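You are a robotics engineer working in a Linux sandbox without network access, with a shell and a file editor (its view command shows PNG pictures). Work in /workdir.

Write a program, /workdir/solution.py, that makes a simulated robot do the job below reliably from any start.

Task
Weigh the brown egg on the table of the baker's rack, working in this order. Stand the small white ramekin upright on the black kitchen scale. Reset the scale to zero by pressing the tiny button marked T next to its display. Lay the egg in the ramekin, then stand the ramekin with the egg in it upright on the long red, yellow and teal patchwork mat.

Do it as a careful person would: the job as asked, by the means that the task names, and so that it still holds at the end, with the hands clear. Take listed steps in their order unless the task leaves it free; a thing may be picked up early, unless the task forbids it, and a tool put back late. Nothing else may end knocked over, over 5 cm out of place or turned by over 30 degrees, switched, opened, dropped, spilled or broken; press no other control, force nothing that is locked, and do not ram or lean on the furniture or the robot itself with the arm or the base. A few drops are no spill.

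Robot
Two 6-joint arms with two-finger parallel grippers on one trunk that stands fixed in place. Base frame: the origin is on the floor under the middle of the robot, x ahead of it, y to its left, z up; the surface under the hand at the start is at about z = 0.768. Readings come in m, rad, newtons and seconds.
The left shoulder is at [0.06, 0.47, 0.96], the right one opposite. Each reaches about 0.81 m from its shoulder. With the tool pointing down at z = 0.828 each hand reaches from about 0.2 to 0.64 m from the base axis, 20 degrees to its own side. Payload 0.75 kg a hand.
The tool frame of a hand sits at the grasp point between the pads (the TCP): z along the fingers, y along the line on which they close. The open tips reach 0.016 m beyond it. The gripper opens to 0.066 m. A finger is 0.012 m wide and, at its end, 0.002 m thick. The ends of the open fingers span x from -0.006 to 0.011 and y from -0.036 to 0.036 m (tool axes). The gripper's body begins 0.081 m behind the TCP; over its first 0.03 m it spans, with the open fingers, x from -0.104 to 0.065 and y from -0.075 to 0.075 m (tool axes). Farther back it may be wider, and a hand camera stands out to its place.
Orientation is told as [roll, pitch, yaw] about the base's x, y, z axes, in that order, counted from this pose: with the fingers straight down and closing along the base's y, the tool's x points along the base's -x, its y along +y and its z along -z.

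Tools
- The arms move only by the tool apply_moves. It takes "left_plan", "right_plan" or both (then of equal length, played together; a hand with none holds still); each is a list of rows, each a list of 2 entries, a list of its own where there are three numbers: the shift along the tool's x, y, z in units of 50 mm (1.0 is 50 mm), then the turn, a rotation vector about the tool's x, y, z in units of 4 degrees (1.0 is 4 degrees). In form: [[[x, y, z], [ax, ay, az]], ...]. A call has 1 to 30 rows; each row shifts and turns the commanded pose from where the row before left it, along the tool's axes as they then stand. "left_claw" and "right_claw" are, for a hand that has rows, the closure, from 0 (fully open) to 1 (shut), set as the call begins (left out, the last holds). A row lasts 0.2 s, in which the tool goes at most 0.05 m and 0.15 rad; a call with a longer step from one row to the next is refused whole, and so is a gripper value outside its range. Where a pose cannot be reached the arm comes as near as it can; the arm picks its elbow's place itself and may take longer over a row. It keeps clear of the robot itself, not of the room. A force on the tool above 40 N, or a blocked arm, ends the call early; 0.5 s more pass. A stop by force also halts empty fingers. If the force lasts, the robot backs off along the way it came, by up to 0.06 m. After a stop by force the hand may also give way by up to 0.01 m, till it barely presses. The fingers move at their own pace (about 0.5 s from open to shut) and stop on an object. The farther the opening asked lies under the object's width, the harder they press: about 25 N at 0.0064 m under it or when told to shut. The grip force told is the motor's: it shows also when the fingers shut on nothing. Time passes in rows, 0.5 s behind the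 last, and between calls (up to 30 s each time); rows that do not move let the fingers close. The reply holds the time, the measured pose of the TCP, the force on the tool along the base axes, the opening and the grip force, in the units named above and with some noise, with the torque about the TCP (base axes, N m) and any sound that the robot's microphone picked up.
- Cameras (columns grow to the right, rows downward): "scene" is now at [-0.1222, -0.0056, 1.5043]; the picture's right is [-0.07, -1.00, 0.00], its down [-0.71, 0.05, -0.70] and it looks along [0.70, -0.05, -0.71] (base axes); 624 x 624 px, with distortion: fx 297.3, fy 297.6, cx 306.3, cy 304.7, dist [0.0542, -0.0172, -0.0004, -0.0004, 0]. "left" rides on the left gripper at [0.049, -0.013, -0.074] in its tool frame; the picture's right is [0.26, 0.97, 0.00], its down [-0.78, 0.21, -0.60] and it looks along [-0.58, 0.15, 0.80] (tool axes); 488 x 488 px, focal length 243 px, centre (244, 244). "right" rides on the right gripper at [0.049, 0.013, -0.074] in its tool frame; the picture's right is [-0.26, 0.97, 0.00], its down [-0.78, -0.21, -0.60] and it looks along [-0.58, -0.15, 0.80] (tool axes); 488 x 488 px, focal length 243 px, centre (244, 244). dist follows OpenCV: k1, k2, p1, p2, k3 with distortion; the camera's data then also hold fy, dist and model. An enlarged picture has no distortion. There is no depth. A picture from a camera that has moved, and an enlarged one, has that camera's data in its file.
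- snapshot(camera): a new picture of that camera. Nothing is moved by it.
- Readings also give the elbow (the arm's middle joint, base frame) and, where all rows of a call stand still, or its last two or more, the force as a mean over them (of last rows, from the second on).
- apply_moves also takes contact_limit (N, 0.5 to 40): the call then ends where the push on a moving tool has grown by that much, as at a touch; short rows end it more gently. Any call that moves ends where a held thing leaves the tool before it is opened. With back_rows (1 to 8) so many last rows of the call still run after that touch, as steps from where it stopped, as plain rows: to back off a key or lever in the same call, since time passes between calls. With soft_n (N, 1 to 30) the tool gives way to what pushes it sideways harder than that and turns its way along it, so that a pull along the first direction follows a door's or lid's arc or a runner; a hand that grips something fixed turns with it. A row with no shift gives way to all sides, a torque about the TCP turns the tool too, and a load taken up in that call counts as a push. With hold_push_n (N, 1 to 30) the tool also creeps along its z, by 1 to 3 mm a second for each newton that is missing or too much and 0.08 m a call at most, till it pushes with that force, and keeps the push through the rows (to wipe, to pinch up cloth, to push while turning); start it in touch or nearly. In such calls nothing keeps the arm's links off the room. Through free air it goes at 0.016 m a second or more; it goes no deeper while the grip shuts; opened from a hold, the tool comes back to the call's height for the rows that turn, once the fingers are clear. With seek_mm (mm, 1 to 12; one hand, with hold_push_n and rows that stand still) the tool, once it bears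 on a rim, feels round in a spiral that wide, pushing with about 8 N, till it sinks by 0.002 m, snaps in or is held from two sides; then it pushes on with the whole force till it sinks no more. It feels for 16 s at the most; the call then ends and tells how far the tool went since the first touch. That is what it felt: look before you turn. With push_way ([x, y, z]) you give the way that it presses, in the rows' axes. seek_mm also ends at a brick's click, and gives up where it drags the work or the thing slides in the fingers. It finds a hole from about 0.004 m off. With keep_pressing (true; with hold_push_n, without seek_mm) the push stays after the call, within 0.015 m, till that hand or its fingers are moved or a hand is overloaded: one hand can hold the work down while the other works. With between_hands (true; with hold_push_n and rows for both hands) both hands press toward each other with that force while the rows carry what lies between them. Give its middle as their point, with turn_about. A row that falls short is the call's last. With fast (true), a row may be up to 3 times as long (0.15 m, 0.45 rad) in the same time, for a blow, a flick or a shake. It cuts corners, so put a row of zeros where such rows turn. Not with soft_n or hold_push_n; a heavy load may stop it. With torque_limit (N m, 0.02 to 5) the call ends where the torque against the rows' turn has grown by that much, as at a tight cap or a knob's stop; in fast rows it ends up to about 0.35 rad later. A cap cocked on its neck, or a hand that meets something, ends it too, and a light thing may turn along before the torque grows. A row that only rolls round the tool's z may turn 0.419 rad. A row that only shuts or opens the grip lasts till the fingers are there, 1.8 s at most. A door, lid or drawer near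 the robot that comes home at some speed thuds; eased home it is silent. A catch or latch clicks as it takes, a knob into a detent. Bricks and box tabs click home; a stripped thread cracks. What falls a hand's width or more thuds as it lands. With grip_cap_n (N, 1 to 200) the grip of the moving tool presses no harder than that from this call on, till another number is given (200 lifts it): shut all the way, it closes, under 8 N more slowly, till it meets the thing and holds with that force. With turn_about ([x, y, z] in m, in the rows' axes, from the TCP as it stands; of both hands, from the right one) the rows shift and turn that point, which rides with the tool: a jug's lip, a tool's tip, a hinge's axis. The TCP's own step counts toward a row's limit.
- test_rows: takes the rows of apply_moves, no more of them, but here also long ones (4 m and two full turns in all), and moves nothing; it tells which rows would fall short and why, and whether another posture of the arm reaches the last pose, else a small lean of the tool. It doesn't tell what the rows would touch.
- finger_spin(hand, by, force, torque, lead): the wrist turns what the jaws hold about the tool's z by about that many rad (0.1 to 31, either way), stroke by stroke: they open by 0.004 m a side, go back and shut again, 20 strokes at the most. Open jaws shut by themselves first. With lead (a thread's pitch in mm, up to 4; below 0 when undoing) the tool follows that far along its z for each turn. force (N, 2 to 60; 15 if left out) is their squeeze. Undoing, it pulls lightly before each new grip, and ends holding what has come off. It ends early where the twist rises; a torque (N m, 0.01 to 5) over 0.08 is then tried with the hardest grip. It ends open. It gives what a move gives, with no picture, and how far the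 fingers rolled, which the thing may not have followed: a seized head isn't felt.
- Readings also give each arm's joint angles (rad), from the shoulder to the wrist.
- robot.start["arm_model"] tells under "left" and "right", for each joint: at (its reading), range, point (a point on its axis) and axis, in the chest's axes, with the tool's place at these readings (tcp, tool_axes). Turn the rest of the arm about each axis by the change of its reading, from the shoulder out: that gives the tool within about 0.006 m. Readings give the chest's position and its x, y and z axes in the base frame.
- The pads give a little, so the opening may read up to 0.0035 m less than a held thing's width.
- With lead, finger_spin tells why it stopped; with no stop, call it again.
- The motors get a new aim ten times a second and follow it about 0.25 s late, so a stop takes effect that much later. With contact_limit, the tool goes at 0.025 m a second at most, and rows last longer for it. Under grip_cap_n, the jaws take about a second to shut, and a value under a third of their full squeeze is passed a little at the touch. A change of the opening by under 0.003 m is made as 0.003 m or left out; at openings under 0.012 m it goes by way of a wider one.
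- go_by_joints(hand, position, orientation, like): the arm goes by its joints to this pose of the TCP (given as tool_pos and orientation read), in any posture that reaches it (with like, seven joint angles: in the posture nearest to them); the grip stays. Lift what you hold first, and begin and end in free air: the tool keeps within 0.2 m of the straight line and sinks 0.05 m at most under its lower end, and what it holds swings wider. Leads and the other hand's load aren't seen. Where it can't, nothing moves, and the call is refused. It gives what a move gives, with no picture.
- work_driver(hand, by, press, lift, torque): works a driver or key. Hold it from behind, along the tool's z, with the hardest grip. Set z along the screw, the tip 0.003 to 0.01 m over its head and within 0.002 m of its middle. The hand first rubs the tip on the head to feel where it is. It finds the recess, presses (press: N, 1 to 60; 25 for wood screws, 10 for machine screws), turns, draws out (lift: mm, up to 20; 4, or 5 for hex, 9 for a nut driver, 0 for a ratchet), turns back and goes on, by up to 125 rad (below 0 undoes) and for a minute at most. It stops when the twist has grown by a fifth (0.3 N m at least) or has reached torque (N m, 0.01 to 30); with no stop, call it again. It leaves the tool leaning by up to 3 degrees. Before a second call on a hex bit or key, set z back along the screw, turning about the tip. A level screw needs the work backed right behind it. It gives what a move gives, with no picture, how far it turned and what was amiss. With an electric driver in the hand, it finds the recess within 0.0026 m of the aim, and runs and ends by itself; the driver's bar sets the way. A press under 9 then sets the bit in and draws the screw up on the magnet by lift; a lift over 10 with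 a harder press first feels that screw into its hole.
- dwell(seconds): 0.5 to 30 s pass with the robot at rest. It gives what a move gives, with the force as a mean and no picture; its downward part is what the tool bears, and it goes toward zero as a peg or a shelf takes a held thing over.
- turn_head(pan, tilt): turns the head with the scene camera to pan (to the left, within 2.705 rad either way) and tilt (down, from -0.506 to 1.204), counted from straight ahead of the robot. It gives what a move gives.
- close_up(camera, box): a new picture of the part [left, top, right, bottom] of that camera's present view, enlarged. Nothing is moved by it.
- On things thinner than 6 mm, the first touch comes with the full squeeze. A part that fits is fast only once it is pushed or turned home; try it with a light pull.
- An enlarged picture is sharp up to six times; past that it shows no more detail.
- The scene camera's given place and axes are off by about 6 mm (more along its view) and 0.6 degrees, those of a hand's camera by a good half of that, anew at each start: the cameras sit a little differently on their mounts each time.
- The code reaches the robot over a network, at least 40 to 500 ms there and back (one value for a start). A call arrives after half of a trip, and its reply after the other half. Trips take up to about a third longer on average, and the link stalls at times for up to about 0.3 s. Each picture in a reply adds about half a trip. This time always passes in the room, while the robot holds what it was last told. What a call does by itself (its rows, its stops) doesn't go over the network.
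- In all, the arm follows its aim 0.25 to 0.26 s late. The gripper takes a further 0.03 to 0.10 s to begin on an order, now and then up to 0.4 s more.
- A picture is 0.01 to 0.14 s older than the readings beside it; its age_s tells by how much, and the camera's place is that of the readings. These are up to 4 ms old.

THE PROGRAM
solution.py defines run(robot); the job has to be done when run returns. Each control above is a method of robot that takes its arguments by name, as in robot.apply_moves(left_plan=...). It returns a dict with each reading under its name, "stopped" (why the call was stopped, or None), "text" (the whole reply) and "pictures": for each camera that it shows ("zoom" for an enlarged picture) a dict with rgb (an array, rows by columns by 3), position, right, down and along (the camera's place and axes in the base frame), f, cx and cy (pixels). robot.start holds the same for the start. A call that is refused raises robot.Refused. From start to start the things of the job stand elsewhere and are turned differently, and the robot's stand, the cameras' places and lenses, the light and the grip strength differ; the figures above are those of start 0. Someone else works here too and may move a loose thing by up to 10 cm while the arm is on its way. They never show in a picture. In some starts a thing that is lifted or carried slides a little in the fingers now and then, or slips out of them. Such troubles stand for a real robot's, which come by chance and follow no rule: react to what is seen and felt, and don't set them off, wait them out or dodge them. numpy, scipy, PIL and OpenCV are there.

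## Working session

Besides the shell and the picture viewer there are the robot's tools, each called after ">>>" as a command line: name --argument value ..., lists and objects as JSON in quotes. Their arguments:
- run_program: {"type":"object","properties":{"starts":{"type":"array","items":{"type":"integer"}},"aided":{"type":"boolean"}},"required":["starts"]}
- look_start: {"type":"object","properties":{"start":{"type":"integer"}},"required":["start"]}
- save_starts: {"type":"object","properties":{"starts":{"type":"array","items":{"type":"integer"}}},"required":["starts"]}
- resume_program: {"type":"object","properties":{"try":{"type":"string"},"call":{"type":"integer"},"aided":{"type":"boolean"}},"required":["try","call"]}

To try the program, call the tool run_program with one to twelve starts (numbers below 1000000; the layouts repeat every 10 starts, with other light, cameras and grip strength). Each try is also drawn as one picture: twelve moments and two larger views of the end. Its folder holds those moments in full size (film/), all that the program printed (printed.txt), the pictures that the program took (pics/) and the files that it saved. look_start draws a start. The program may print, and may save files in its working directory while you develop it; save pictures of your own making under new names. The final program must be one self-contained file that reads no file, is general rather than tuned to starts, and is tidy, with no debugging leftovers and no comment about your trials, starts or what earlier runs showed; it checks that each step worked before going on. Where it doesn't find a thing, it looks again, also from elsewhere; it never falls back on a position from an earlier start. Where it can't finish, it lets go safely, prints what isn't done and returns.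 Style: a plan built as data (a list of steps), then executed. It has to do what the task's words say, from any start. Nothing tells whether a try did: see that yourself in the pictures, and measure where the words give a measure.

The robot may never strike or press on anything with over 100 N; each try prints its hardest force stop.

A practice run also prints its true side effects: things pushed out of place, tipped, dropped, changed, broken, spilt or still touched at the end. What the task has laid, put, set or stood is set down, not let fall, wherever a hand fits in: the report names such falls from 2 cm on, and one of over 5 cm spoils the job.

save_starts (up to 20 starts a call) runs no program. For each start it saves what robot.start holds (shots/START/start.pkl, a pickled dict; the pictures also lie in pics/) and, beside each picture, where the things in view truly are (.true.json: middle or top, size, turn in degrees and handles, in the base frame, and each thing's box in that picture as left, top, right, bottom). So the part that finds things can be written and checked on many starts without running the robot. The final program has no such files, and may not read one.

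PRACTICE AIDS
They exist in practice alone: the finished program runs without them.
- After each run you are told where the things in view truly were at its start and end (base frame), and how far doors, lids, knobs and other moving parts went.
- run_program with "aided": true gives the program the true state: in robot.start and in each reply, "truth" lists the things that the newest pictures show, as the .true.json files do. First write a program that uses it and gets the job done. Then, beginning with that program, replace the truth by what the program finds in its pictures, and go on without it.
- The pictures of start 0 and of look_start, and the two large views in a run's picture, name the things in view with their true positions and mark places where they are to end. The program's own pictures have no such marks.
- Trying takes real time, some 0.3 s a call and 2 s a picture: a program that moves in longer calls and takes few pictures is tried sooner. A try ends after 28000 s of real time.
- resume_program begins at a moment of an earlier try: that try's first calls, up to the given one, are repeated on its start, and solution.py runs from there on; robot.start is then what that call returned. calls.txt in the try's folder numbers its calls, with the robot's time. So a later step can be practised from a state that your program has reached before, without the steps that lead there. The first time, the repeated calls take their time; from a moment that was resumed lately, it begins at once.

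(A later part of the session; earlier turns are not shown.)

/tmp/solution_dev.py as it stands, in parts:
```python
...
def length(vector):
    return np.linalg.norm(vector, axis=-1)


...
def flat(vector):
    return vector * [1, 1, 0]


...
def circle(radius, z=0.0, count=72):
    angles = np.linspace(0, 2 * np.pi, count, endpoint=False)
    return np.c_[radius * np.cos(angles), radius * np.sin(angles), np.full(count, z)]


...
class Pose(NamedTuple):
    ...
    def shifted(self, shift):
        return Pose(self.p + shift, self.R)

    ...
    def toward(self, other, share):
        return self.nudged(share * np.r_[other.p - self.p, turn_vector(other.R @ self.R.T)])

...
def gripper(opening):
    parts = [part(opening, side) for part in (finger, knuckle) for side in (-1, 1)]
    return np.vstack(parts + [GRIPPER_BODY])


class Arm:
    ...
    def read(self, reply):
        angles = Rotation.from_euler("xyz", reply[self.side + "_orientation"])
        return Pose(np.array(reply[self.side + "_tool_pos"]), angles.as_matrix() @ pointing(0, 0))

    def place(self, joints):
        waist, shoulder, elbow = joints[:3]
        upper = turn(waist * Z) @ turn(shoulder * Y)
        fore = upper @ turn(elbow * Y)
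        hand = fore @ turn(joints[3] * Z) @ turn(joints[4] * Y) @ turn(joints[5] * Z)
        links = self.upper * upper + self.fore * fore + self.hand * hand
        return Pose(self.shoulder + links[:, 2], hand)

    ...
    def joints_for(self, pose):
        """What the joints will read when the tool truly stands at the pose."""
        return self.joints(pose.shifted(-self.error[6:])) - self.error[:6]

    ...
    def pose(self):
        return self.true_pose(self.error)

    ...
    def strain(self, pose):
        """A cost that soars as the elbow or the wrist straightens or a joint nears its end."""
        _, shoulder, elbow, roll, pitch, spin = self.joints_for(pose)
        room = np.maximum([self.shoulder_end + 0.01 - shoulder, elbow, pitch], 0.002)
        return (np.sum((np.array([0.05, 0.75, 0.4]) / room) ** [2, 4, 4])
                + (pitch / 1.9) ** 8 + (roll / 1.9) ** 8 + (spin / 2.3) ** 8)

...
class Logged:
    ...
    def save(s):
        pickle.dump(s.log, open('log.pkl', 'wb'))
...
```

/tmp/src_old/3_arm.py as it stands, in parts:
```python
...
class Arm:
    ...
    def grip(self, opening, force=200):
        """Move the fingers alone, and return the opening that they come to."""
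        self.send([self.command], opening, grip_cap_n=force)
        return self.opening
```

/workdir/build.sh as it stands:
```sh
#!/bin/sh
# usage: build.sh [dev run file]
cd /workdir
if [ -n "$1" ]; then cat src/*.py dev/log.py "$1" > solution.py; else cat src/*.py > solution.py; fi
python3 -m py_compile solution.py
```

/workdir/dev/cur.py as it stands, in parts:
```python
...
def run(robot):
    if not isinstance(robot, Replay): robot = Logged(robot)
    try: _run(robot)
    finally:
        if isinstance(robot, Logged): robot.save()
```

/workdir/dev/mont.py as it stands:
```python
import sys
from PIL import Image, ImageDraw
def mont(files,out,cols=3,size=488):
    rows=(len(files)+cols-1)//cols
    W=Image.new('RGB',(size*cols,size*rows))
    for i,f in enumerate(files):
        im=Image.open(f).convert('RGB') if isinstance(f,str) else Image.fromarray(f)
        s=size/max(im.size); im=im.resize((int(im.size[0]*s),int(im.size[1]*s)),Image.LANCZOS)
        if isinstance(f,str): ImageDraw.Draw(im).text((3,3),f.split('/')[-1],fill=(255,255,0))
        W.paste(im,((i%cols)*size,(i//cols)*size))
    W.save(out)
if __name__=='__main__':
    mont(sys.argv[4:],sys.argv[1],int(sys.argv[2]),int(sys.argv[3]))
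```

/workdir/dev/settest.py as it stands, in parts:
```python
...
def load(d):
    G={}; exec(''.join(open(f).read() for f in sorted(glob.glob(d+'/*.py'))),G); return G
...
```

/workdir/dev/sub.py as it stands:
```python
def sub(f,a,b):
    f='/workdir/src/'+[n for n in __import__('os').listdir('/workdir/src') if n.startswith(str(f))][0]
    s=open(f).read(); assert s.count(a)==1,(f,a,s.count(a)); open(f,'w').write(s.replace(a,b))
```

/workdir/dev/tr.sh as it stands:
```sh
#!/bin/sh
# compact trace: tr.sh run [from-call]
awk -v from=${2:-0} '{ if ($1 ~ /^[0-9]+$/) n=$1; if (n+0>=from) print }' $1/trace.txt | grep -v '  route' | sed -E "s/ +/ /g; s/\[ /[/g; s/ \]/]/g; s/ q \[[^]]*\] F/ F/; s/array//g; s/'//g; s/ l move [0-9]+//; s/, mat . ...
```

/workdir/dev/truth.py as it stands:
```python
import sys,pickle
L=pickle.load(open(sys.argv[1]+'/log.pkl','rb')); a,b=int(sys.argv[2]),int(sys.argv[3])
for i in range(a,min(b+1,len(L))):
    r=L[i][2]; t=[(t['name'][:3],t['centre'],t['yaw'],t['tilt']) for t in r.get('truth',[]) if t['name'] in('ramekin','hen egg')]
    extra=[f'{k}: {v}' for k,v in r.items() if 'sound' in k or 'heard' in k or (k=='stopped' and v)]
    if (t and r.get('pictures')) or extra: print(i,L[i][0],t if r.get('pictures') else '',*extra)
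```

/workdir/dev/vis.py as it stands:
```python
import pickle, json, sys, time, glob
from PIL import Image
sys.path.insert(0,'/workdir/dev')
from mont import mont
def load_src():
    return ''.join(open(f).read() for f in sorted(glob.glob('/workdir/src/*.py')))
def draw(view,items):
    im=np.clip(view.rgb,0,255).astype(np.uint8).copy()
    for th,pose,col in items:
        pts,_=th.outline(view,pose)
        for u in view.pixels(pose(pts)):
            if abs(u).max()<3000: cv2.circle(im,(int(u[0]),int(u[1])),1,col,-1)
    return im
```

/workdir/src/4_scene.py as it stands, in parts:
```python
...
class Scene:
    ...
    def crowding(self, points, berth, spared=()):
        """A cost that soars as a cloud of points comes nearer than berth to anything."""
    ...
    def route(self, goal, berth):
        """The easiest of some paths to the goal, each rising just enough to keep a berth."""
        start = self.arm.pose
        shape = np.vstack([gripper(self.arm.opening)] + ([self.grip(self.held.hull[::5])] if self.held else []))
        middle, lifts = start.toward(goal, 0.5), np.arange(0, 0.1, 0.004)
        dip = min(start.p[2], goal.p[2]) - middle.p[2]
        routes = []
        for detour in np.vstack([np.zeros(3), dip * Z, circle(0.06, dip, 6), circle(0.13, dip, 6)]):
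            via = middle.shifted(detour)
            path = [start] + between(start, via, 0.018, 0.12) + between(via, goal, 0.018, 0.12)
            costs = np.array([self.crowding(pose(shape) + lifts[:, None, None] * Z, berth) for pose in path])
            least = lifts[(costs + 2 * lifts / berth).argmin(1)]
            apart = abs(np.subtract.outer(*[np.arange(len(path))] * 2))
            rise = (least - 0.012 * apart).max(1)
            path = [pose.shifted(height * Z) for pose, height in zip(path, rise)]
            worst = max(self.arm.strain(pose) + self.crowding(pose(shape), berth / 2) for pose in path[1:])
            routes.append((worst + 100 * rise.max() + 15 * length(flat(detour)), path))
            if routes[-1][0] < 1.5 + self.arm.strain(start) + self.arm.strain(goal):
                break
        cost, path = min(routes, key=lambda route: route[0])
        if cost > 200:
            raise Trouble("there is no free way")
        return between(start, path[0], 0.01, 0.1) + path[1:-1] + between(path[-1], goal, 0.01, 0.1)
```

```bash
cd /workdir && python3 - <<'EOF'
exec(open('dev/sub.py').read())
sub(4,'''        start = self.arm.pose
        shape = np.vstack([gripper(self.arm.opening)] + ([self.grip(self.held.hull[::5])] if self.held else []))
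        middle, lifts = start.toward(goal, 0.5), np.arange(0, 0.1, 0.004)
        dip = min(start.p[2], goal.p[2]) - middle.p[2]
        routes = []
        for detour in np.vstack([np.zeros(3), dip * Z, circle(0.06, dip, 6), circle(0.13, dip, 6)]):
            via = middle.shifted(detour)
''','''        arm, start = self.arm, self.arm.pose
        shape = np.vstack([gripper(arm.opening)] + ([self.grip(self.held.hull[::5])] if self.held else []))
        middle, lifts = start.toward(goal, 0.5), np.arange(0, 0.1, 0.004)
        dip = min(start.p[2], goal.p[2]) - middle.p[2]
        detours = np.vstack([np.zeros(3), dip * Z, circle(0.06, dip, 6), circle(0.13, dip, 6)])
        by_joints = arm.place((arm.joints_for(start) + arm.joints_for(goal)) / 2).R
        routes = []
        for detour, axes in product(detours, [middle.R] if self.held is self.ramekin else [middle.R, by_joints]):
            via = Pose(middle.p + detour, axes)
''')
sub(4,'''            worst = max(self.arm.strain(pose) + self.crowding(pose(shape), berth / 2) for pose in path[1:])
            routes.append((worst + 100 * rise.max() + 15 * length(flat(detour)), path))
            if routes[-1][0] < 1.5 + self.arm.strain(start) + self.arm.strain(goal):
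''','''            worst = max(arm.strain(pose) + self.crowding(pose(shape), berth / 2) for pose in path[1:])
            jerk = abs(np.diff([arm.joints_for(pose) for pose in path], axis=0)).max()
            routes.append((worst + (jerk / 0.6) ** 4 + 100 * rise.max() + 15 * length(flat(detour)), path))
            if routes[-1][0] < 1.5 + arm.strain(start) + arm.strain(goal):
''')
EOF
cat dev/plancheck.py; ./build.sh dev/cur.py; (time python3 dev/plancheck.py 0 0 0 1 2 3 4 5 6 7 8 9) 2>&1 | tail -30 | cut -c1-220
```

```text
exec(open('/workdir/dev/vis.py').read()); exec(load_src())
np.set_printoptions(suppress=True,linewidth=200,precision=2)
_ch=cheapest
def cheapest(o,w):
    o=list(o); global last; last=min(c for c,_ in o); return _ch(o,w)
def d(job,p): return f"c{last:.0f} az{heading(np.cross(p.R[:,1],Z))/DEG:.0f} t{np.arcsin(p.R[:,2]@np.cross(p.R[:,1],Z))/DEG:.0f}"
def goto(job,g,berth=None):
    job.scene.route(g,0.011 if job.scene.held else 0.02); job.arm.reading=g; job.scene.carry_along()
def hold(job,t,g): job.arm.reading=g; job.scene.held=t; job.scene.grip=g.inverse()@t.pose; job.arm.reading=g.shifted(.014*Z); job.scene.carry_along()
def drop(job,g): job.arm.reading=g; job.scene.release(); job.arm.reading=g.shifted(.03*Z)
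SEED,MOVE=int(sys.argv[1]),float(sys.argv[2]); rng=np.random.default_rng(SEED)
for s in [int(a) for a in sys.argv[3:]]:
    class R: start=pickle.load(open(f'/workdir/shots/{s}/start.pkl','rb'))
    T={t['name']:t for t in json.load(open(f'/workdir/shots/{s}/pics/000_scene.true.json'))['things']}
    job=Job(R); sc=job.scene; c=np.array(T['kitchen scale']['centre']); off=flat(c-[.52,.26,0])
    sc.scale.pose=Pose(c+[-.0865,0,.009]); sc.mat.pose=Pose(np.array([.481,-.183,.775])+off,turn(np.pi/2*Z)); sc.rack.pose=Pose(np.array([.586,.045,.77])+off)
    for _ in range(1000):
        a=rng.uniform(0,7,2); r=MOVE*rng.uniform(.4,1,2)
        pr=np.array(T['ramekin']['centre'])-.017*Z+r[0]*turn(a[0]*Z)@X; pe=np.array(T['hen egg']['centre'])+r[1]*turn(a[1]*Z)@X
        if not MOVE or all(sc.scale.margin(p)<-m and sc.mat.margin(p)+RAMEKIN_R<-m and sc.rack.distance(p+.02*Z)>m+.01 and sc.rack.table_margin(p)>m for p,m in((pr,.04),(pe,.03))) and length(pr-pe)>.08: break
    sc.ramekin.pose=Pose(pr); sc.egg.pose=Pose(pe,turn((T['hen egg']['yaw']*DEG+(rng.normal()*.3 if MOVE else 0))*Z))
    out=[f'{s} R{pr[:2]} E{pe[:2]} y{sc.egg.pose.yaw/DEG:.0f} d{length(flat(pe-job.arm.shoulder)):.2f}']; job.arm.reading=PARKING['left']; job.arm.reply=dict(job.arm.reply)
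    try:
        g=job.choose_rim_grasp(job.pan_places(),.018); out+=['ram',d(job,g)]; goto(job,sc.standoff(g)); hold(job,sc.ramekin,g)
        g=cheapest(job.placings(sc.grip,job.pan_places(),[]),'pan'); goto(job,g.shifted(.014*Z)); drop(job,g); goto(job,PARKING['left'])
        for _ in range(3):
            g=job.choose_egg_grasp(); skew=wrap(heading(np.cross(g.R[:,1],Z))-sc.egg.pose.yaw,np.pi)/DEG; out+=['| egg',d(job,g),f'sk{skew:.0f}']
            goto(job,sc.standoff(g)); hold(job,sc.egg,g)
            if abs(skew)<25: break
            g=job.choose_egg_berth(); out+=['berth',d(job,g)]; goto(job,g.shifted(.012*Z)); drop(job,g)
        g=job.choose_egg_release(); out+=['| rel',d(job,g)]; g=job.egg_over_ramekin(g.R); goto(job,g.shifted(.032*Z)); drop(job,g); goto(job,PARKING['left'])
        g=job.choose_rim_grasp(job.mat_places(),.009); out+=['| ram2',d(job,g)]; goto(job,sc.standoff(g)); hold(job,sc.ramekin,g)
        g=cheapest(job.placings(sc.grip,job.mat_places(),[]),'mat'); out+=['mat',d(job,g)]; goto(job,g.shifted(.014*Z)); drop(job,g); goto(job,PARKING['left'])
    except Trouble as e: out+=['FAIL',str(e),f'{last:.0f}']
    print(*out,flush=True)
0 R[0.51 0.1 ] E[0.59 0.12] y-16 d0.64 ram c1 az-50 t15 | egg c4 az-8 t45 sk8 | rel c1 az-24 t5 | ram2 c8 az6 t25 mat c1 az-64 t25
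1 R[0.36 0.02] E[ 0.49 -0.01] y-14 d0.64 ram c1 az-66 t10 | egg c3 az-14 t50 sk0 | rel c1 az-36 t10 | ram2 c10 az14 t35 mat c2 az-73 t35
2 R[0.36 0.01] E[0.49 0.01] y-23 d0.63 ram c1 az-67 t10 | egg c4 az-23 t45 sk0 | rel c1 az-21 t5 | ram2 c10 az-66 t35 mat c2 az-43 t35
3 R[0.41 0.07] E[0.57 0.05] y-59 d0.66 ram c1 az-49 t10 | egg c4 az-67 t45 sk-8 | rel c1 az-16 t5 | ram2 c8 az-51 t25 mat c2 az-40 t25
4 R[0.47 0.06] E[0.6  0.05] y-169 d0.69 ram c1 az-55 t15 | egg c24 az-71 t45 sk-82 berth c4 az-112 t30 | egg c5 az-22 t45 sk7 | rel c1 az-29 t5 | ram2 c9 az-59 t35 mat c2 az-37 t35
5 R[0.36 0.01] E[0.6  0.01] y-33 d0.71 ram c1 az-67 t10 | egg c5 az-33 t45 sk0 | rel c1 az-24 t5 | ram2 c9 az-69 t30 mat c2 az-46 t30
6 R[0.38 0.01] E[0.65 0.01] y-153 d0.75 ram c1 az-65 t10 | egg c42 az-48 t58 sk-75 berth c5 az-112 t43 | egg c5 az-29 t45 sk7 | rel c1 az-21 t5 | ram2 c10 az-6 t35 mat c2 az-73 t35
7 R[0.36 0.12] E[0.46 0.12] y-36 d0.53 ram c1 az-49 t5 | egg c6 az-44 t5 sk-7 | rel c4 az4 t45 | ram2 c7 az14 t15 mat c1 az-67 t15
8 R[0.46 0.07] E[0.62 0.08] y8 d0.69 ram c1 az-55 t15 | egg c8 az1 t55 sk-8 | rel c0 az-29 t10 | ram2 c10 az-69 t35 mat c2 az-37 t35
9 R[0.41 0.07] E[0.69 0.09] y-98 d0.74 ram c1 az-48 t10 | egg c28 az-8 t58 sk-90 berth c5 az30 t42 | egg c5 az-68 t45 sk-8 | rel c1 az-29 t5 | ram2 c10 az-59 t35 mat c2 az-37 t35

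real	1m13.230s
user	1m13.131s
sys	0m0.172s
```

>>> run_program --starts '[55,60,61,62,66,67]' --aided true

```text
start 55: the program ran to its end; ended at 169 s after 92 calls; force stops 0; side effects: none; picture: runs/024_start55/film.png
truly, at the start (base frame, m): ramekin middle [0.358, 0.011, 0.787], turned -65.0 degrees; kitchen scale pan top [0.438, 0.16, 0.788], turned -90.0 degrees; kitchen scale tare button middle [0.334, 0.105, 0.789], slid to -0.0 (shut 0.0, open 0.002); hen egg middle [0.6, 0.011, 0.791], turned -33.0 degrees; quilted table mat middle [0.381, -0.283, 0.773], its own corners [[0.452, -0.524, 0.773], [0.451, -0.048, 0.773], [0.313, -0.042, 0.773], [0.314, -0.519, 0.773]], 100% lying open; kitchen scale middle [0.42, 0.16, 0.779], turned -90.0 degrees; bread box door middle [0.514, -0.265, 0.882], turned to -0.0 degrees (shut 0.0, open 92.0); blue canning jar middle [0.565, -0.3, 1.181], turned 90.0 degrees; bread box middle [0.639, -0.265, 0.884], turned -90.0 degrees; mug middle [0.702, 0.185, 1.172], turned -165.0 degrees; mug middle [0.702, -0.145, 1.172], turned 165.0 degrees; mug middle [0.701, 0.02, 1.172], turned 180.0 degrees; mug middle [0.704, -0.311, 1.172], turned 150.0 degrees
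truly, at the end (base frame, m): ramekin middle [0.384, -0.12, 0.793], turned -142.0 degrees; kitchen scale pan top [0.438, 0.16, 0.788], turned -90.0 degrees; kitchen scale tare button middle [0.334, 0.105, 0.789], slid to -0.0 (shut 0.0, open 0.002); hen egg middle [0.386, -0.122, 0.807], turned -117.0 degrees; quilted table mat middle [0.381, -0.283, 0.773], its own corners [[0.452, -0.524, 0.773], [0.451, -0.048, 0.773], [0.313, -0.042, 0.773], [0.314, -0.519, 0.773]], 100% lying open; kitchen scale middle [0.42, 0.16, 0.779], turned -90.0 degrees; bread box door middle [0.514, -0.265, 0.882], turned to -0.0 degrees (shut 0.0, open 92.0); microwave stop button middle [0.451, 0.611, 1.068], slid to -0.0 (shut 0.0, open 0.002); microwave start button middle [0.489, 0.583, 1.068], slid to -0.0 (shut 0.0, open 0.002); blue canning jar middle [0.565, -0.3, 1.181], turned 90.0 degrees; microwave timer dial middle [0.463, 0.586, 1.15], turned to 0.0 degrees (shut 0.0, open 270.0)
truly, parts that move: kitchen scale tare button slides from 0 (shut) to 2 (open) mm: -0 at the start, -0 to 2 on the way, -0 at the end; bread box door turns from 0 (shut) to 92 (open) degrees: -0 at the start, -0 to -0 on the way, -0 at the end; microwave stop button slides from 0 (shut) to 2 (open) mm: -0 at the start, -0 to -0 on the way, -0 at the end; microwave start button slides from 0 (shut) to 2 (open) mm: -0 at the start, -0 to -0 on the way, -0 at the end; microwave timer dial turns from 0 (shut) to 270 (open) degrees: 0 at the start, 0 to 0 on the way, 0 at the end; air fryer timer dial turns from 0 (shut) to 240 (open) degrees: 0 at the start, 0 to 0 on the way, 0 at the end; microwave door turns from 0 (shut) to 100 (open) degrees: 0 at the start, 0 to 0 on the way, 0 at the end
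Next: stand the ramekin on the scale
Next: reset the scale to zero
Next: lay the egg in the ramekin
Next: stand the ramekin with the egg on the mat
All steps are done.

start 60: the program ran to its end; ended at 170 s after 85 calls; force stops 0; side effects: none; picture: runs/024_start60/film.png
truly, at the start (base frame, m): ramekin middle [0.506, 0.101, 0.787], turned -1.0 degrees; kitchen scale pan top [0.538, 0.26, 0.788], turned -90.0 degrees; kitchen scale tare button middle [0.434, 0.205, 0.789], slid to -0.0 (shut 0.0, open 0.002); hen egg middle [0.595, 0.117, 0.791], turned -16.0 degrees; quilted table mat middle [0.481, -0.183, 0.773], its own corners [[0.552, -0.424, 0.773], [0.551, 0.052, 0.773], [0.413, 0.058, 0.773], [0.414, -0.419, 0.773]], 100% lying open; kitchen scale middle [0.52, 0.26, 0.779], turned -90.0 degrees; bread box door middle [0.614, -0.165, 0.882], turned to -0.0 degrees (shut 0.0, open 92.0); blue canning jar middle [0.665, -0.2, 1.181], turned 90.0 degrees
truly, at the end (base frame, m): ramekin middle [0.484, -0.009, 0.793], turned -57.0 degrees; kitchen scale pan top [0.538, 0.26, 0.788], turned -90.0 degrees; kitchen scale tare button middle [0.434, 0.205, 0.789], slid to -0.0 (shut 0.0, open 0.002); hen egg middle [0.484, -0.011, 0.806], turned -100.0 degrees; quilted table mat middle [0.481, -0.183, 0.773], its own corners [[0.552, -0.424, 0.773], [0.551, 0.052, 0.773], [0.413, 0.058, 0.773], [0.414, -0.419, 0.773]], 100% lying open; kitchen scale middle [0.52, 0.26, 0.779], turned -90.0 degrees
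truly, parts that move: kitchen scale tare button slides from 0 (shut) to 2 (open) mm: -0 at the start, -0 to 2 on the way, -0 at the end; bread box door turns from 0 (shut) to 92 (open) degrees: -0 at the start, -0 to -0 on the way, -0 at the end
Next: stand the ramekin on the scale
Next: reset the scale to zero
Next: lay the egg in the ramekin
Next: stand the ramekin with the egg on the mat
All steps are done.

start 61: the program ran to its end; ended at 168 s after 86 calls; force stops 0; side effects: none; picture: runs/024_start61/film.png
truly, at the start (base frame, m): ramekin middle [0.36, 0.022, 0.787], turned 90.0 degrees; kitchen scale pan top [0.488, 0.16, 0.788], turned -90.0 degrees; kitchen scale tare button middle [0.384, 0.105, 0.789], slid to -0.0 (shut 0.0, open 0.002); hen egg middle [0.486, -0.009, 0.791], turned -14.0 degrees; quilted table mat middle [0.431, -0.283, 0.773], its own corners [[0.502, -0.524, 0.773], [0.501, -0.048, 0.773], [0.363, -0.042, 0.773], [0.364, -0.519, 0.773]], 100% lying open; bread box door middle [0.564, -0.265, 0.882], turned to -0.0 degrees (shut 0.0, open 92.0); kitchen scale middle [0.47, 0.16, 0.779], turned -90.0 degrees; blue canning jar middle [0.615, -0.3, 1.181], turned 90.0 degrees; bread box middle [0.689, -0.265, 0.884], turned -90.0 degrees
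truly, at the end (base frame, m): ramekin middle [0.433, -0.114, 0.793], turned 59.0 degrees; kitchen scale pan top [0.488, 0.16, 0.788], turned -90.0 degrees; kitchen scale tare button middle [0.384, 0.105, 0.789], slid to -0.0 (shut 0.0, open 0.002); hen egg middle [0.433, -0.115, 0.806], turned -115.0 degrees; quilted table mat middle [0.431, -0.283, 0.773], its own corners [[0.502, -0.524, 0.773], [0.501, -0.048, 0.773], [0.363, -0.042, 0.773], [0.364, -0.519, 0.773]], 100% lying open; kitchen scale middle [0.47, 0.16, 0.779], turned -90.0 degrees; bread box door middle [0.564, -0.265, 0.882], turned to -0.0 degrees (shut 0.0, open 92.0); microwave stop button middle [0.501, 0.611, 1.068], slid to -0.0 (shut 0.0, open 0.002); microwave start button middle [0.539, 0.583, 1.068], slid to -0.0 (shut 0.0, open 0.002); microwave timer dial middle [0.513, 0.586, 1.15], turned to 0.0 degrees (shut 0.0, open 270.0); blue canning jar middle [0.615, -0.3, 1.181], turned 90.0 degrees; microwave door middle [0.334, 0.747, 1.152], turned to 0.0 degrees (shut 0.0, open 100.0)
truly, parts that move: kitchen scale tare button slides from 0 (shut) to 2 (open) mm: -0 at the start, -0 to 2 on the way, -0 at the end; bread box door turns from 0 (shut) to 92 (open) degrees: -0 at the start, -0 to -0 on the way, -0 at the end; microwave stop button slides from 0 (shut) to 2 (open) mm: -0 at the start, -0 to -0 on the way, -0 at the end; microwave start button slides from 0 (shut) to 2 (open) mm: -0 at the start, -0 to -0 on the way, -0 at the end; microwave timer dial turns from 0 (shut) to 270 (open) degrees: 0 at the start, 0 to 0 on the way, 0 at the end; microwave door turns from 0 (shut) to 100 (open) degrees: 0 at the start, 0 to 0 on the way, 0 at the end; air fryer timer dial turns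 from 0 (shut) to 240 (open) degrees: 0 at the start, 0 to 0 on the way, 0 at the end
Next: stand the ramekin on the scale
Next: reset the scale to zero
Next: lay the egg in the ramekin
Next: stand the ramekin with the egg on the mat
All steps are done.

start 62: the program ran to its end; ended at 238 s after 103 calls; force stops 0; side effects: none; picture: runs/024_start62/film.png
truly, at the start (base frame, m): ramekin middle [0.357, 0.011, 0.787], turned -163.0 degrees; kitchen scale pan top [0.488, 0.16, 0.788], turned -90.0 degrees; kitchen scale tare button middle [0.384, 0.105, 0.789], slid to -0.0 (shut 0.0, open 0.002); hen egg middle [0.494, 0.013, 0.791], turned -23.0 degrees; quilted table mat middle [0.431, -0.283, 0.773], its own corners [[0.502, -0.524, 0.773], [0.501, -0.048, 0.773], [0.363, -0.042, 0.773], [0.364, -0.519, 0.773]], 100% lying open; kitchen scale middle [0.47, 0.16, 0.779], turned -90.0 degrees; bread box door middle [0.564, -0.265, 0.882], turned to -0.0 degrees (shut 0.0, open 92.0); blue canning jar middle [0.615, -0.3, 1.181], turned 90.0 degrees; microwave start button middle [0.539, 0.583, 1.068], slid to -0.0 (shut 0.0, open 0.002); bread box middle [0.689, -0.265, 0.884], turned -90.0 degrees; mug middle [0.752, 0.185, 1.172], turned -165.0 degrees; microwave stop button middle [0.501, 0.611, 1.068], slid to -0.0 (shut 0.0, open 0.002); microwave timer dial middle [0.513, 0.586, 1.15], turned to 0.0 degrees (shut 0.0, open 270.0)
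truly, at the end (base frame, m): ramekin middle [0.433, -0.118, 0.793], turned -100.0 degrees; kitchen scale pan top [0.488, 0.16, 0.788], turned -90.0 degrees; hen egg middle [0.433, -0.118, 0.806], turned 20.0 degrees; quilted table mat middle [0.431, -0.283, 0.773], its own corners [[0.502, -0.524, 0.773], [0.501, -0.048, 0.773], [0.363, -0.042, 0.773], [0.364, -0.519, 0.773]], 100% lying open; kitchen scale middle [0.47, 0.16, 0.779], turned -90.0 degrees; microwave stop button middle [0.501, 0.611, 1.068], slid to -0.0 (shut 0.0, open 0.002); bread box door middle [0.564, -0.265, 0.882], turned to -0.0 degrees (shut 0.0, open 92.0); microwave start button middle [0.539, 0.583, 1.068], slid to -0.0 (shut 0.0, open 0.002); microwave timer dial middle [0.513, 0.586, 1.15], turned to 0.0 degrees (shut 0.0, open 270.0); blue canning jar middle [0.615, -0.3, 1.181], turned 90.0 degrees; microwave door middle [0.334, 0.747, 1.152], turned to 0.0 degrees (shut 0.0, open 100.0)
truly, parts that move: kitchen scale tare button slides from 0 (shut) to 2 (open) mm: -0 at the start, -0 to 2 on the way, -0 at the end; bread box door turns from 0 (shut) to 92 (open) degrees: -0 at the start, -0 to -0 on the way, -0 at the end; microwave start button slides from 0 (shut) to 2 (open) mm: -0 at the start, -0 to -0 on the way, -0 at the end; microwave stop button slides from 0 (shut) to 2 (open) mm: -0 at the start, -0 to -0 on the way, -0 at the end; microwave timer dial turns from 0 (shut) to 270 (open) degrees: 0 at the start, 0 to 0 on the way, 0 at the end; microwave door turns from 0 (shut) to 100 (open) degrees: 0 at the start, 0 to 0 on the way, 0 at the end
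Next: stand the ramekin on the scale
Next: reset the scale to zero
Next: lay the egg in the ramekin
Next: stand the ramekin with the egg on the mat
Trouble: the left arm stopped: stopped in row 6 (left hand): the held thing left the tool; the commanded pose is now the measured one
Next: stand the ramekin with the egg on the mat
All steps are done.

start 66: the program ran to its end; ended at 214 s after 105 calls; force stops 0; side effects: none; picture: runs/024_start66/film.png
truly, at the start (base frame, m): ramekin middle [0.38, 0.01, 0.787], turned 90.0 degrees; kitchen scale pan top [0.488, 0.16, 0.788], turned -90.0 degrees; kitchen scale tare button middle [0.384, 0.105, 0.789], slid to -0.0 (shut 0.0, open 0.002); hen egg middle [0.653, 0.009, 0.791], turned -153.0 degrees; quilted table mat middle [0.431, -0.283, 0.773], its own corners [[0.502, -0.524, 0.773], [0.501, -0.048, 0.773], [0.363, -0.042, 0.773], [0.364, -0.519, 0.773]], 100% lying open; kitchen scale middle [0.47, 0.16, 0.779], turned -90.0 degrees; bread box door middle [0.564, -0.265, 0.882], turned to -0.0 degrees (shut 0.0, open 92.0); blue canning jar middle [0.615, -0.3, 1.181], turned 90.0 degrees
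truly, at the end (base frame, m): ramekin middle [0.432, -0.107, 0.793], turned 130.0 degrees; kitchen scale pan top [0.488, 0.16, 0.788], turned -90.0 degrees; kitchen scale tare button middle [0.384, 0.105, 0.789], slid to -0.0 (shut 0.0, open 0.002); hen egg middle [0.432, -0.106, 0.806], turned 107.0 degrees; quilted table mat middle [0.431, -0.283, 0.773], its own corners [[0.502, -0.524, 0.773], [0.501, -0.048, 0.773], [0.363, -0.042, 0.773], [0.364, -0.519, 0.773]], 100% lying open; kitchen scale middle [0.47, 0.16, 0.779], turned -90.0 degrees; bread box door middle [0.564, -0.265, 0.882], turned to -0.0 degrees (shut 0.0, open 92.0); microwave stop button middle [0.501, 0.611, 1.068], slid to -0.0 (shut 0.0, open 0.002); microwave start button middle [0.539, 0.583, 1.068], slid to -0.0 (shut 0.0, open 0.002); microwave timer dial middle [0.513, 0.586, 1.15], turned to 0.0 degrees (shut 0.0, open 270.0); blue canning jar middle [0.615, -0.3, 1.181], turned 90.0 degrees
truly, parts that move: kitchen scale tare button slides from 0 (shut) to 2 (open) mm: -0 at the start, -0 to 2 on the way, -0 at the end; bread box door turns from 0 (shut) to 92 (open) degrees: -0 at the start, -0 to -0 on the way, -0 at the end; microwave stop button slides from 0 (shut) to 2 (open) mm: -0 at the start, -0 to -0 on the way, -0 at the end; microwave start button slides from 0 (shut) to 2 (open) mm: -0 at the start, -0 to -0 on the way, -0 at the end; microwave timer dial turns from 0 (shut) to 270 (open) degrees: 0 at the start, 0 to 0 on the way, 0 at the end
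Next: stand the ramekin on the scale
Next: reset the scale to zero
Next: lay the egg in the ramekin
Next: stand the ramekin with the egg on the mat
All steps are done.

start 67: the program ran to its end; ended at 282 s after 145 calls; force stops 0; side effects: none; picture: runs/024_start67/film.png
truly, at the start (base frame, m): ramekin middle [0.363, 0.118, 0.787], turned -2.0 degrees; kitchen scale pan top [0.488, 0.26, 0.788], turned -90.0 degrees; kitchen scale tare button middle [0.384, 0.205, 0.789], slid to -0.0 (shut 0.0, open 0.002); hen egg middle [0.463, 0.119, 0.791], turned -36.0 degrees; quilted table mat middle [0.431, -0.183, 0.773], its own corners [[0.502, -0.424, 0.773], [0.501, 0.052, 0.773], [0.363, 0.058, 0.773], [0.364, -0.419, 0.773]], 100% lying open; kitchen scale middle [0.47, 0.26, 0.779], turned -90.0 degrees; bread box door middle [0.564, -0.165, 0.882], turned to -0.0 degrees (shut 0.0, open 92.0); blue canning jar middle [0.615, -0.2, 1.181], turned 90.0 degrees; microwave timer dial middle [0.513, 0.686, 1.15], turned to 0.0 degrees (shut 0.0, open 270.0); mug middle [0.752, 0.285, 1.172], turned -165.0 degrees
truly, at the end (base frame, m): ramekin middle [0.426, -0.012, 0.793], turned 44.0 degrees; kitchen scale pan top [0.488, 0.26, 0.788], turned -90.0 degrees; hen egg middle [0.43, -0.013, 0.809], turned -66.0 degrees; quilted table mat middle [0.431, -0.183, 0.773], its own corners [[0.502, -0.424, 0.773], [0.501, 0.052, 0.773], [0.363, 0.057, 0.773], [0.364, -0.419, 0.773]], 100% lying open; kitchen scale middle [0.47, 0.26, 0.779], turned -90.0 degrees; bread box door middle [0.564, -0.165, 0.882], turned to -0.0 degrees (shut 0.0, open 92.0)
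truly, parts that move: kitchen scale tare button slides from 0 (shut) to 2 (open) mm: -0 at the start, -0 to 2 on the way, -0 at the end; bread box door turns from 0 (shut) to 92 (open) degrees: -0 at the start, -0 to -0 on the way, -0 at the end; microwave timer dial turns from 0 (shut) to 270 (open) degrees: 0 at the start, 0 to 0 on the way, 0 at the end
Next: stand the ramekin on the scale
Next: reset the scale to zero
Next: lay the egg in the ramekin
Trouble: the egg isn't where it was
Next: lay the egg in the ramekin
Next: stand the ramekin with the egg on the mat
All steps are done.
```

```bash
cd /workdir && grep -H calibrate runs/024_*/trace.txt; for r in runs/024_*; do echo == $r; dev/tr.sh $r 0 260 | awk '/stand the ramekin with the egg/{f=1} f' | grep -B1 -A2 "grip 200" | grep -v '^--' | sed -E 's/ e \[.*\] \(\(/ ((/' | cut -c1-130; done
```

```text
runs/024_start55/trace.txt:4 calibrate True 1.0 [ 2.1 -3.7 -1.8]
runs/024_start60/trace.txt:4 calibrate True 1.0 [ 4.4  2.5 -1. ]
runs/024_start61/trace.txt:4 calibrate True 1.0 [-3.1  0.8 -1.4]
runs/024_start62/trace.txt:4 calibrate True 1.0 [ 2.9  0.2 -0.2]
runs/024_start66/trace.txt:4 calibrate True 0.99 [-3.1 -1.3  0.7]
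runs/024_start67/trace.txt:4 calibrate True 1.0 [-2.5 -1.5 -4.7]
== runs/024_start55
78 [462.2 138.7 826.9] miss [0.3 -2.1 2.7] F [-1.9, 2.8, -2.4] w 0.0213
79 grip 200 0.0073 25.3
80 [462.4 136.6 843.6] miss [-0.6 -0.4 -3.1] F [4.3, -5.0, -2.2] w 0.0073
81 look 0.0s [ramekin [454.8 164.9 798.2] y28 t1] (([16.8, 29.6, 38.4]), np.float64(27.2))
== runs/024_start60
71 [545.2 215.8 827.3] miss [0.8 -1.8 4.6] F [-11.2, 6.0, 0.4] w 0.0214
72 grip 200 0.0094 33.4
73 [546.6 214.5 846.2] miss [0.2 -0.3 -2.7] F [8.0, -5.8, -2.5] w 0.0094
74 look 0.1s [ramekin [540.7 242.8 798.7] y26 t1] (([17.4, 30.4, 40.5]), np.float64(29.2))
== runs/024_start61
72 [490.2 110.5 826.2] miss [0.4 -2.3 5.3] F [1.0, -1.5, 0.0] w 0.021
73 grip 200 0.0101 25.5
74 [490.4 109.4 845.5] miss [-1.1 0.1 -0.2] F [3.1, -3.9, -1.2] w 0.0101
75 look 0.0s [ramekin [492.5 139.7 801.4] y45 t0] (([22. , 30.4, 38.5]), np.float64(30.2))
== runs/024_start62
71 [482.1 122.7 826.3] miss [1.7 -1.6 2.5] F [5.7, -9.2, -0.9] w 0.0211
72 grip 200 0.0065 33.2
73 [483.9 121.3 842.7] miss [-0.6 -0.2 -0.6] F [-5.3, 7.1, -3.8] w 0.0065
74 look 0.0s [ramekin [480.9 149.5 800.5] y31 t1] (([20.6, 29.2, 35.3]), np.float64(26.3))
## Trouble: the left arm stopped: stopped in row 6 (left hand): the held thing left the tool; the commanded pose is now the measur
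76 grip 200 0.0 25.6
77 [456.4 50.3 843.3] miss [-2.3 1.5 -4.7] F [-7.3, 10.3, -2.3] w 0.015
78 [456.4 50.3 873.3] miss [0.6 1.6 -2.7] F [4.6, -4.7, 0.4] w 0.015
89 [508.6 123.2 826.3] miss [1.6 -0.3 5.] F [-3.6, 0.9, 0.6] w 0.0209
90 grip 200 0.0087 32.9
91 [510.3 123.2 845.2] miss [0.8 0.2 -1.5] F [17.0, -8.5, -2.3] w 0.0087
92 look 0.1s [ramekin [481.3 128.7 800.] y7 t1] (([23.2, -30.2, 36.2]), np.float64(29.0))
== runs/024_start66
91 [450.2 157.4 826.3] miss [1. -1.3 2.] F [6.7, -2.6, -1.5] w 0.021
92 grip 200 0.0064 33.0
93 [451.9 156.5 842.2] miss [-0.3 -0.5 0.5] F [0.6, -2.0, -2.8] w 0.0064
94 look 0.1s [ramekin [480.4 160.6 801.9] y29 t1, scale [380.5 160.5 787.9] y0 t0] (([20.8, 29.1, 35.4]), np.float64(26.3))
== runs/024_start67
132 [467. 242.8 828.1] miss [-1. 0.8 0.9] F [-8.8, 2.3, -3.5] w 0.0209
133 grip 200 0.0064 32.1
134 [466.4 243.4 843.4] miss [-0.7 0.7 -0.7] F [5.8, -2.7, -1.6] w 0.0064
135 look 0.1s [ramekin [493.9 248.8 801.6] y37 t1, scale [391.1 250.2 788.] y-0 t0] (([8. , 29.2, 40.7]), np.float64(25.4))
```

```bash
cd /workdir && dev/tr.sh runs/024_start67 40 170 | awk '/lay the egg/{f=1} f' | sed -E 's/ e \[.*\] \(\(/ ((/; s/ F \[[^]]*\]//' | head -100; python3 dev/truth.py runs/024_start67 40 145 | awk '{k=$0; sub(/^[0-9]+ [a-z_]+ /,"",k); if (k!=p) print; p=k}' | cut -c1-130
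```

```text
## Next: lay the egg in the ramekin
 choose 0.7s az -85 tilt 45 q [-0.57, 0.94, 1.35, -1.2, 0.65, 1.81]
61 [473.1 95.9 859.3] miss [-1.3 1.4 -0.5] w 0.0658
62 look 0.4s [egg [484.7 91.9 789.3] y112 t6] e [0. -0.6 -0.5 -0.2 1.1 0.4] [7.7 -9.4 -0.7] 
## Trouble: the egg isnt where it was
63 [250. 330. 990.] miss [-0.9 0.3 -0.8] w 0.0658
 filled False 0.005
69 survey 5.2s [scale [391.8 254.5 788.] y0 t0, ramekin [494.2 245.6 788.] y38 t0, egg none
 filled False 0.003
76 survey 4.7s [scale [391.8 254.5 788.] y0 t0, ramekin [501.9 250.6 788.] y38 t0, egg none
 filled False 0.006
83 survey 5.4s [scale [391.8 254.5 788.] y0 t0, ramekin [494.2 245.6 788.] y38 t0, egg none
 filled False 0.007
90 survey 5.5s [scale [391. 250.4 788.] y-0 t0, ramekin [494.2 245.6 788.] y38 t0, egg none
91 [330. 250. 930.] miss [-2.1 0.1 -4.] w 0.0658
93 [330. 100. 930.] miss [0.1 0.2 -0.9] w 0.0658
95 [250. 330. 990.] miss [0.2 0.2 1.1] w 0.0658
96 zero? True
## Next: lay the egg in the ramekin
 choose 1.0s az -24 tilt 0 q [-0.72, 1.03, 0.96, 0.0, 1.14, -0.3]
97 [471.5 107.7 850.2] miss [1.3 -1.9 0.7] w 0.0658
98 look 0.3s [egg [465. 109.2 792.2] y-34 t3] e [0. 0.1 -0.2 -0.8 1.1 0.5] [8.6 -9.1 -3.7] 
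 choose 1.3s az -27 tilt 0 q [-0.73, 1.0, 0.99, 0.01, 1.14, -0.26]
99 [466.7 108.3 826.2] miss [2. -2. -0.3] w 0.0658
100 look 0.2s [egg [465.8 112.2 792.2] y-35 t4] e [0. 0.1 -0.3 -0.1 1.4 0.5] [8.4 -9.7 -4.] 
101 [467.6 111.3 801.2] miss [0.8 1.4 2.2] w 0.0658
102 [467.6 111.3 801.2] miss [0.6 -0.5 1.4] w 0.0658
103 look 0.2s [egg [468.8 112.9 792.2] y-35 t6] e [0. 0. -0.2 0.7 0.9 0.6] [7.6 -9.8 -3.6] 
104 grip 10 0.0423 7.8
105 [470.3 111.2 817.5] miss [-0.1 -0.2 -1.] w 0.0423
106 look 0.1s [egg [468.7 110.6 804.4] y-37 t9] (([1. , -1.2, 12.4]), np.float64(-3.6))
 choose 0.1s az -57 tilt 40 q [-0.27, 0.6, 1.83, -1.27, 0.45, 1.81]
107 [491.4 252.3 871.8] miss [0.8 0.3 0.] w 0.0423
108 look 0.2s [egg [489.9 243. 861.] y-71 t46, ramekin [494. 247.7 787.9] y38 t0] (([0.7, -1.3, 12.8]), np.float64(-3.2))
109 [490.9 254.9 861.7] miss [-0.5 1.4 -1.3] w 0.0423
110 [490.9 254.9 861.7] miss [0.4 -0.1 0.6] w 0.0423
111 look 0.1s [egg [493.6 249.2 851.1] y-70 t45, ramekin [494.5 248.7 787.9] y38 t0] (([0.8, -1.1, 12.7]), np.float64(-3.2))
112 [491.3 255.8 839.6] miss [-0.5 0.7 -2.1] w 0.0423
113 [491.3 255.8 839.6] miss [3. 0.1 2.] w 0.0423
114 [491.3 255.8 839.6] miss [1. -0.4 1.7] w 0.0423
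115 [491.3 255.8 839.6] miss [-0.7 0.5 -2.1] w 0.0423
116 [491.3 255.8 839.6] miss [0.2 0.7 1.8] w 0.0423
117 look 0.1s [egg [493.8 250.7 830.4] y-77 t53, ramekin [494.2 248.5 787.9] y38 t0] (([2.5, -0.9, 12.]), np.float64(-4.0))
118 [491.3 256. 841.2] miss [0.7 -0.5 0.3] w 0.0493
119 [491.3 256. 871.2] miss [1.9 -0.9 2.6] w 0.0493
120 [250. 330. 990.] miss [0.4 -0.7 1.] w 0.0493
 filled True 0.152
123 survey 0.6s [scale [391. 250.4 788.] y-0 t0, ramekin [499. 250. 788.] y38 t0, egg [499. 250. 820.] y-77 t53
124 zero? False
## Next: stand the ramekin with the egg on the mat
 choose 1.3s az -77 tilt 15 q [-0.39, 0.64, 1.59, -0.36, 0.75, 1.15]
125 [464.7 255.9 901.3] miss [-1. 0. -2.3] w 0.066
126 look 0.1s [scale [391. 251.4 788.] y-0 t0, ramekin [498.1 250.1 788.1] y38 t0] e [-0.2 0.4 0.2 2.3 0. 0.1] [8.5 -16.5 2.1] 
 choose 1.2s az -77 tilt 15 q [-0.39, 0.64, 1.6, -0.35, 0.77, 1.15]
127 [466.8 243.4 860.] miss [-0.6 2. -2.6] w 0.0209
128 [466.8 243.4 860.] miss [-0.6 -0.1 2.3] w 0.0209
129 look 0.1s [scale [391.3 250.4 788.] y-0 t0, ramekin [498.3 249.4 788.1] y38 t0] e [-0.2 0.4 0.3 1.9 -0.2 0.3] [8. -15.3 2.4] 
130 [467. 242.8 845.1] miss [1.6 -1. 2.3] w 0.0209
131 [467. 242.8 845.1] miss [-0.5 0.7 -0.8] w 0.0209
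132 [467. 242.8 828.1] miss [-1. 0.8 0.9] w 0.0209
133 grip 200 0.0064 32.1
134 [466.4 243.4 843.4] miss [-0.7 0.7 -0.7] w 0.0064
135 look 0.1s [ramekin [493.9 248.8 801.6] y37 t1, scale [391.1 250.2 788.] y-0 t0] (([8. , 29.2, 40.7]), np.float64(25.4))
136 [408.5 -31.1 830.4] miss [0.3 -0.3 0.4] w 0.0064
137 look 0.0s [ramekin [436.5 -21.9 789.3] y47 t0] (([7.9, 29.4, 40.9]), np.float64(25.7))
138 [408.4 -31. 824.6] miss [-0. 0.5 2.5] w 0.0064
139 [408.4 -31. 812.6] miss [0. 0.1 2.4] w 0.0064
140 [406.6 -31.6 815.] miss [0. -0. -0.6] w 0.0154
141 [406.6 -31.6 845.] miss [-1. -0.3 1.3] w 0.0154
142 [250. 330. 990.] miss [-0.1 0.6 -1.] w 0.0154
 filled True 0.103
145 survey 0.2s [scale [391.1 250.2 788.] y-0 t0, ramekin [436.8 -22.6 775.] y47 t0, egg [436.8 -22.6 807.] y-68 t53
## All steps are done.
41 snapshot [('ram', [0.491, 0.258, 0.805], 35.0, 0), ('hen', [0.463, 0.119, 0.791], -36.0, 0)]
52 apply_moves  heard: click
55 close_up [('ram', [0.492, 0.258, 0.805], 35.0, 0), ('hen', [0.463, 0.119, 0.791], -36.0, 0)]
106 snapshot [('ram', [0.492, 0.258, 0.805], 35.0, 0), ('hen', [0.463, 0.117, 0.804], -36.0, 5)]
108 snapshot [('ram', [0.492, 0.258, 0.805], 35.0, 0), ('hen', [0.488, 0.252, 0.86], -69.0, 34)]
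111 snapshot [('ram', [0.492, 0.258, 0.805], 35.0, 0), ('hen', [0.492, 0.258, 0.851], -67.0, 36)]
117 snapshot [('ram', [0.491, 0.26, 0.805], 36.0, 0), ('hen', [0.493, 0.259, 0.831], -67.0, 36)]
121 close_up [('ram', [0.491, 0.26, 0.805], 36.0, 0), ('hen', [0.494, 0.258, 0.821], -66.0, 33)]
135 snapshot [('ram', [0.487, 0.259, 0.819], 36.0, 0), ('hen', [0.491, 0.257, 0.835], -75.0, 31)]
137 snapshot [('ram', [0.426, -0.012, 0.808], 45.0, 0), ('hen', [0.43, -0.013, 0.824], -65.0, 31)]
143 close_up [('ram', [0.426, -0.012, 0.793], 44.0, 0), ('hen', [0.43, -0.013, 0.809], -66.0, 31)]
```

```bash
cd /workdir && grep -E "survey" runs/024_start67/trace.txt | cut -c1-200; python3 - <<'EOF'
import pickle, numpy as np
from PIL import Image
L=pickle.load(open('/workdir/runs/024_start67/log.pkl','rb'))
fs=[]
for i in (62,65,72,92,94,98):
    p=L[i][2]['pictures']; k=[k for k in p][0]
    Image.fromarray(p[k]['rgb']).save(f'/tmp/q{i}.png'); fs.append(f'/tmp/q{i}.png')
import subprocess; subprocess.run(['python3','/workdir/dev/mont.py','/tmp/m.png','3','560']+fs)
EOF
```

```text
11 survey 4.2s ['scale [391.1 250.3 788. ] y-0 t0', 'ramekin [369.3 108.5 770. ] y-0 t0', 'egg [469.9 108.8 791.2] y-30 t0', 'mat [ 436.4 -191.3  775. ] y90 t0', 'bread box [537.8  24.1 770. ] y-0 t0'
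32 survey 4.7s ['scale [391.1 250.3 788. ] y-0 t0', 'ramekin [497.5 248.8 788. ] y38 t0', 'egg none', 'mat [ 436.2 -191.3  775. ] y90 t0', 'bread box [537.8  24.9 770. ] y-0 t0']
39 survey 3.6s ['scale [391.1 250.3 788. ] y-0 t0', 'ramekin [497.5 248.8 788. ] y38 t0', 'egg none', 'mat [ 439.2 -194.6  775. ] y90 t0', 'bread box [541.4  27.5 770. ] y-0 t0']
45 survey 2.2s ['scale [391.1 250.3 788. ] y-0 t0', 'ramekin [497.5 248.8 788. ] y38 t0', 'egg [473.  124.7 791.2] y120 t0', 'mat [ 434.  -191.9  775. ] y90 t0', 'bread box [536.2  23.8 770. ] y-2 t0'
59 survey 3.6s ['scale [391.9 254.4 787.9] y0 t0', 'ramekin [494.2 245.6 788. ] y38 t0', 'egg [476.8  55.8 791.2] y-85 t0', 'mat [ 433.5 -191.6  775. ] y90 t0', 'bread box [535.7  24.5 770. ] y-1 t0']
69 survey 5.2s ['scale [391.8 254.5 788. ] y0 t0', 'ramekin [494.2 245.6 788. ] y38 t0', 'egg none', 'mat [ 434.1 -191.9  775. ] y90 t0', 'bread box [535.5  23.4 770. ] y-1 t0']
76 survey 4.7s ['scale [391.8 254.5 788. ] y0 t0', 'ramekin [501.9 250.6 788. ] y38 t0', 'egg none', 'mat [ 439.4 -195.1  775. ] y90 t0', 'bread box [541.   28.5 770. ] y0 t0']
83 survey 5.4s ['scale [391.8 254.5 788. ] y0 t0', 'ramekin [494.2 245.6 788. ] y38 t0', 'egg none', 'mat [ 434.2 -191.5  775. ] y90 t0', 'bread box [538.6  24.9 770. ] y-3 t0']
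90 survey 5.5s ['scale [391.  250.4 788. ] y-0 t0', 'ramekin [494.2 245.6 788. ] y38 t0', 'egg none', 'mat [ 436.6 -193.3  775. ] y90 t0', 'bread box [541.6  24.9 770. ] y-1 t0']
123 survey 0.6s ['scale [391.  250.4 788. ] y-0 t0', 'ramekin [499. 250. 788.] y38 t0', 'egg [499. 250. 820.] y-77 t53', 'mat [ 436.6 -192.7  775. ] y90 t0', 'bread box [537.9  24.7 770. ] y-0 t0']
145 survey 0.2s ['scale [391.1 250.2 788. ] y-0 t0', 'ramekin [436.8 -22.6 775. ] y47 t0', 'egg [436.8 -22.6 807. ] y-68 t53', 'mat [ 436.6 -192.7  775. ] y90 t0', 'bread box [541.6  25.2 770. ] y-1 t
```

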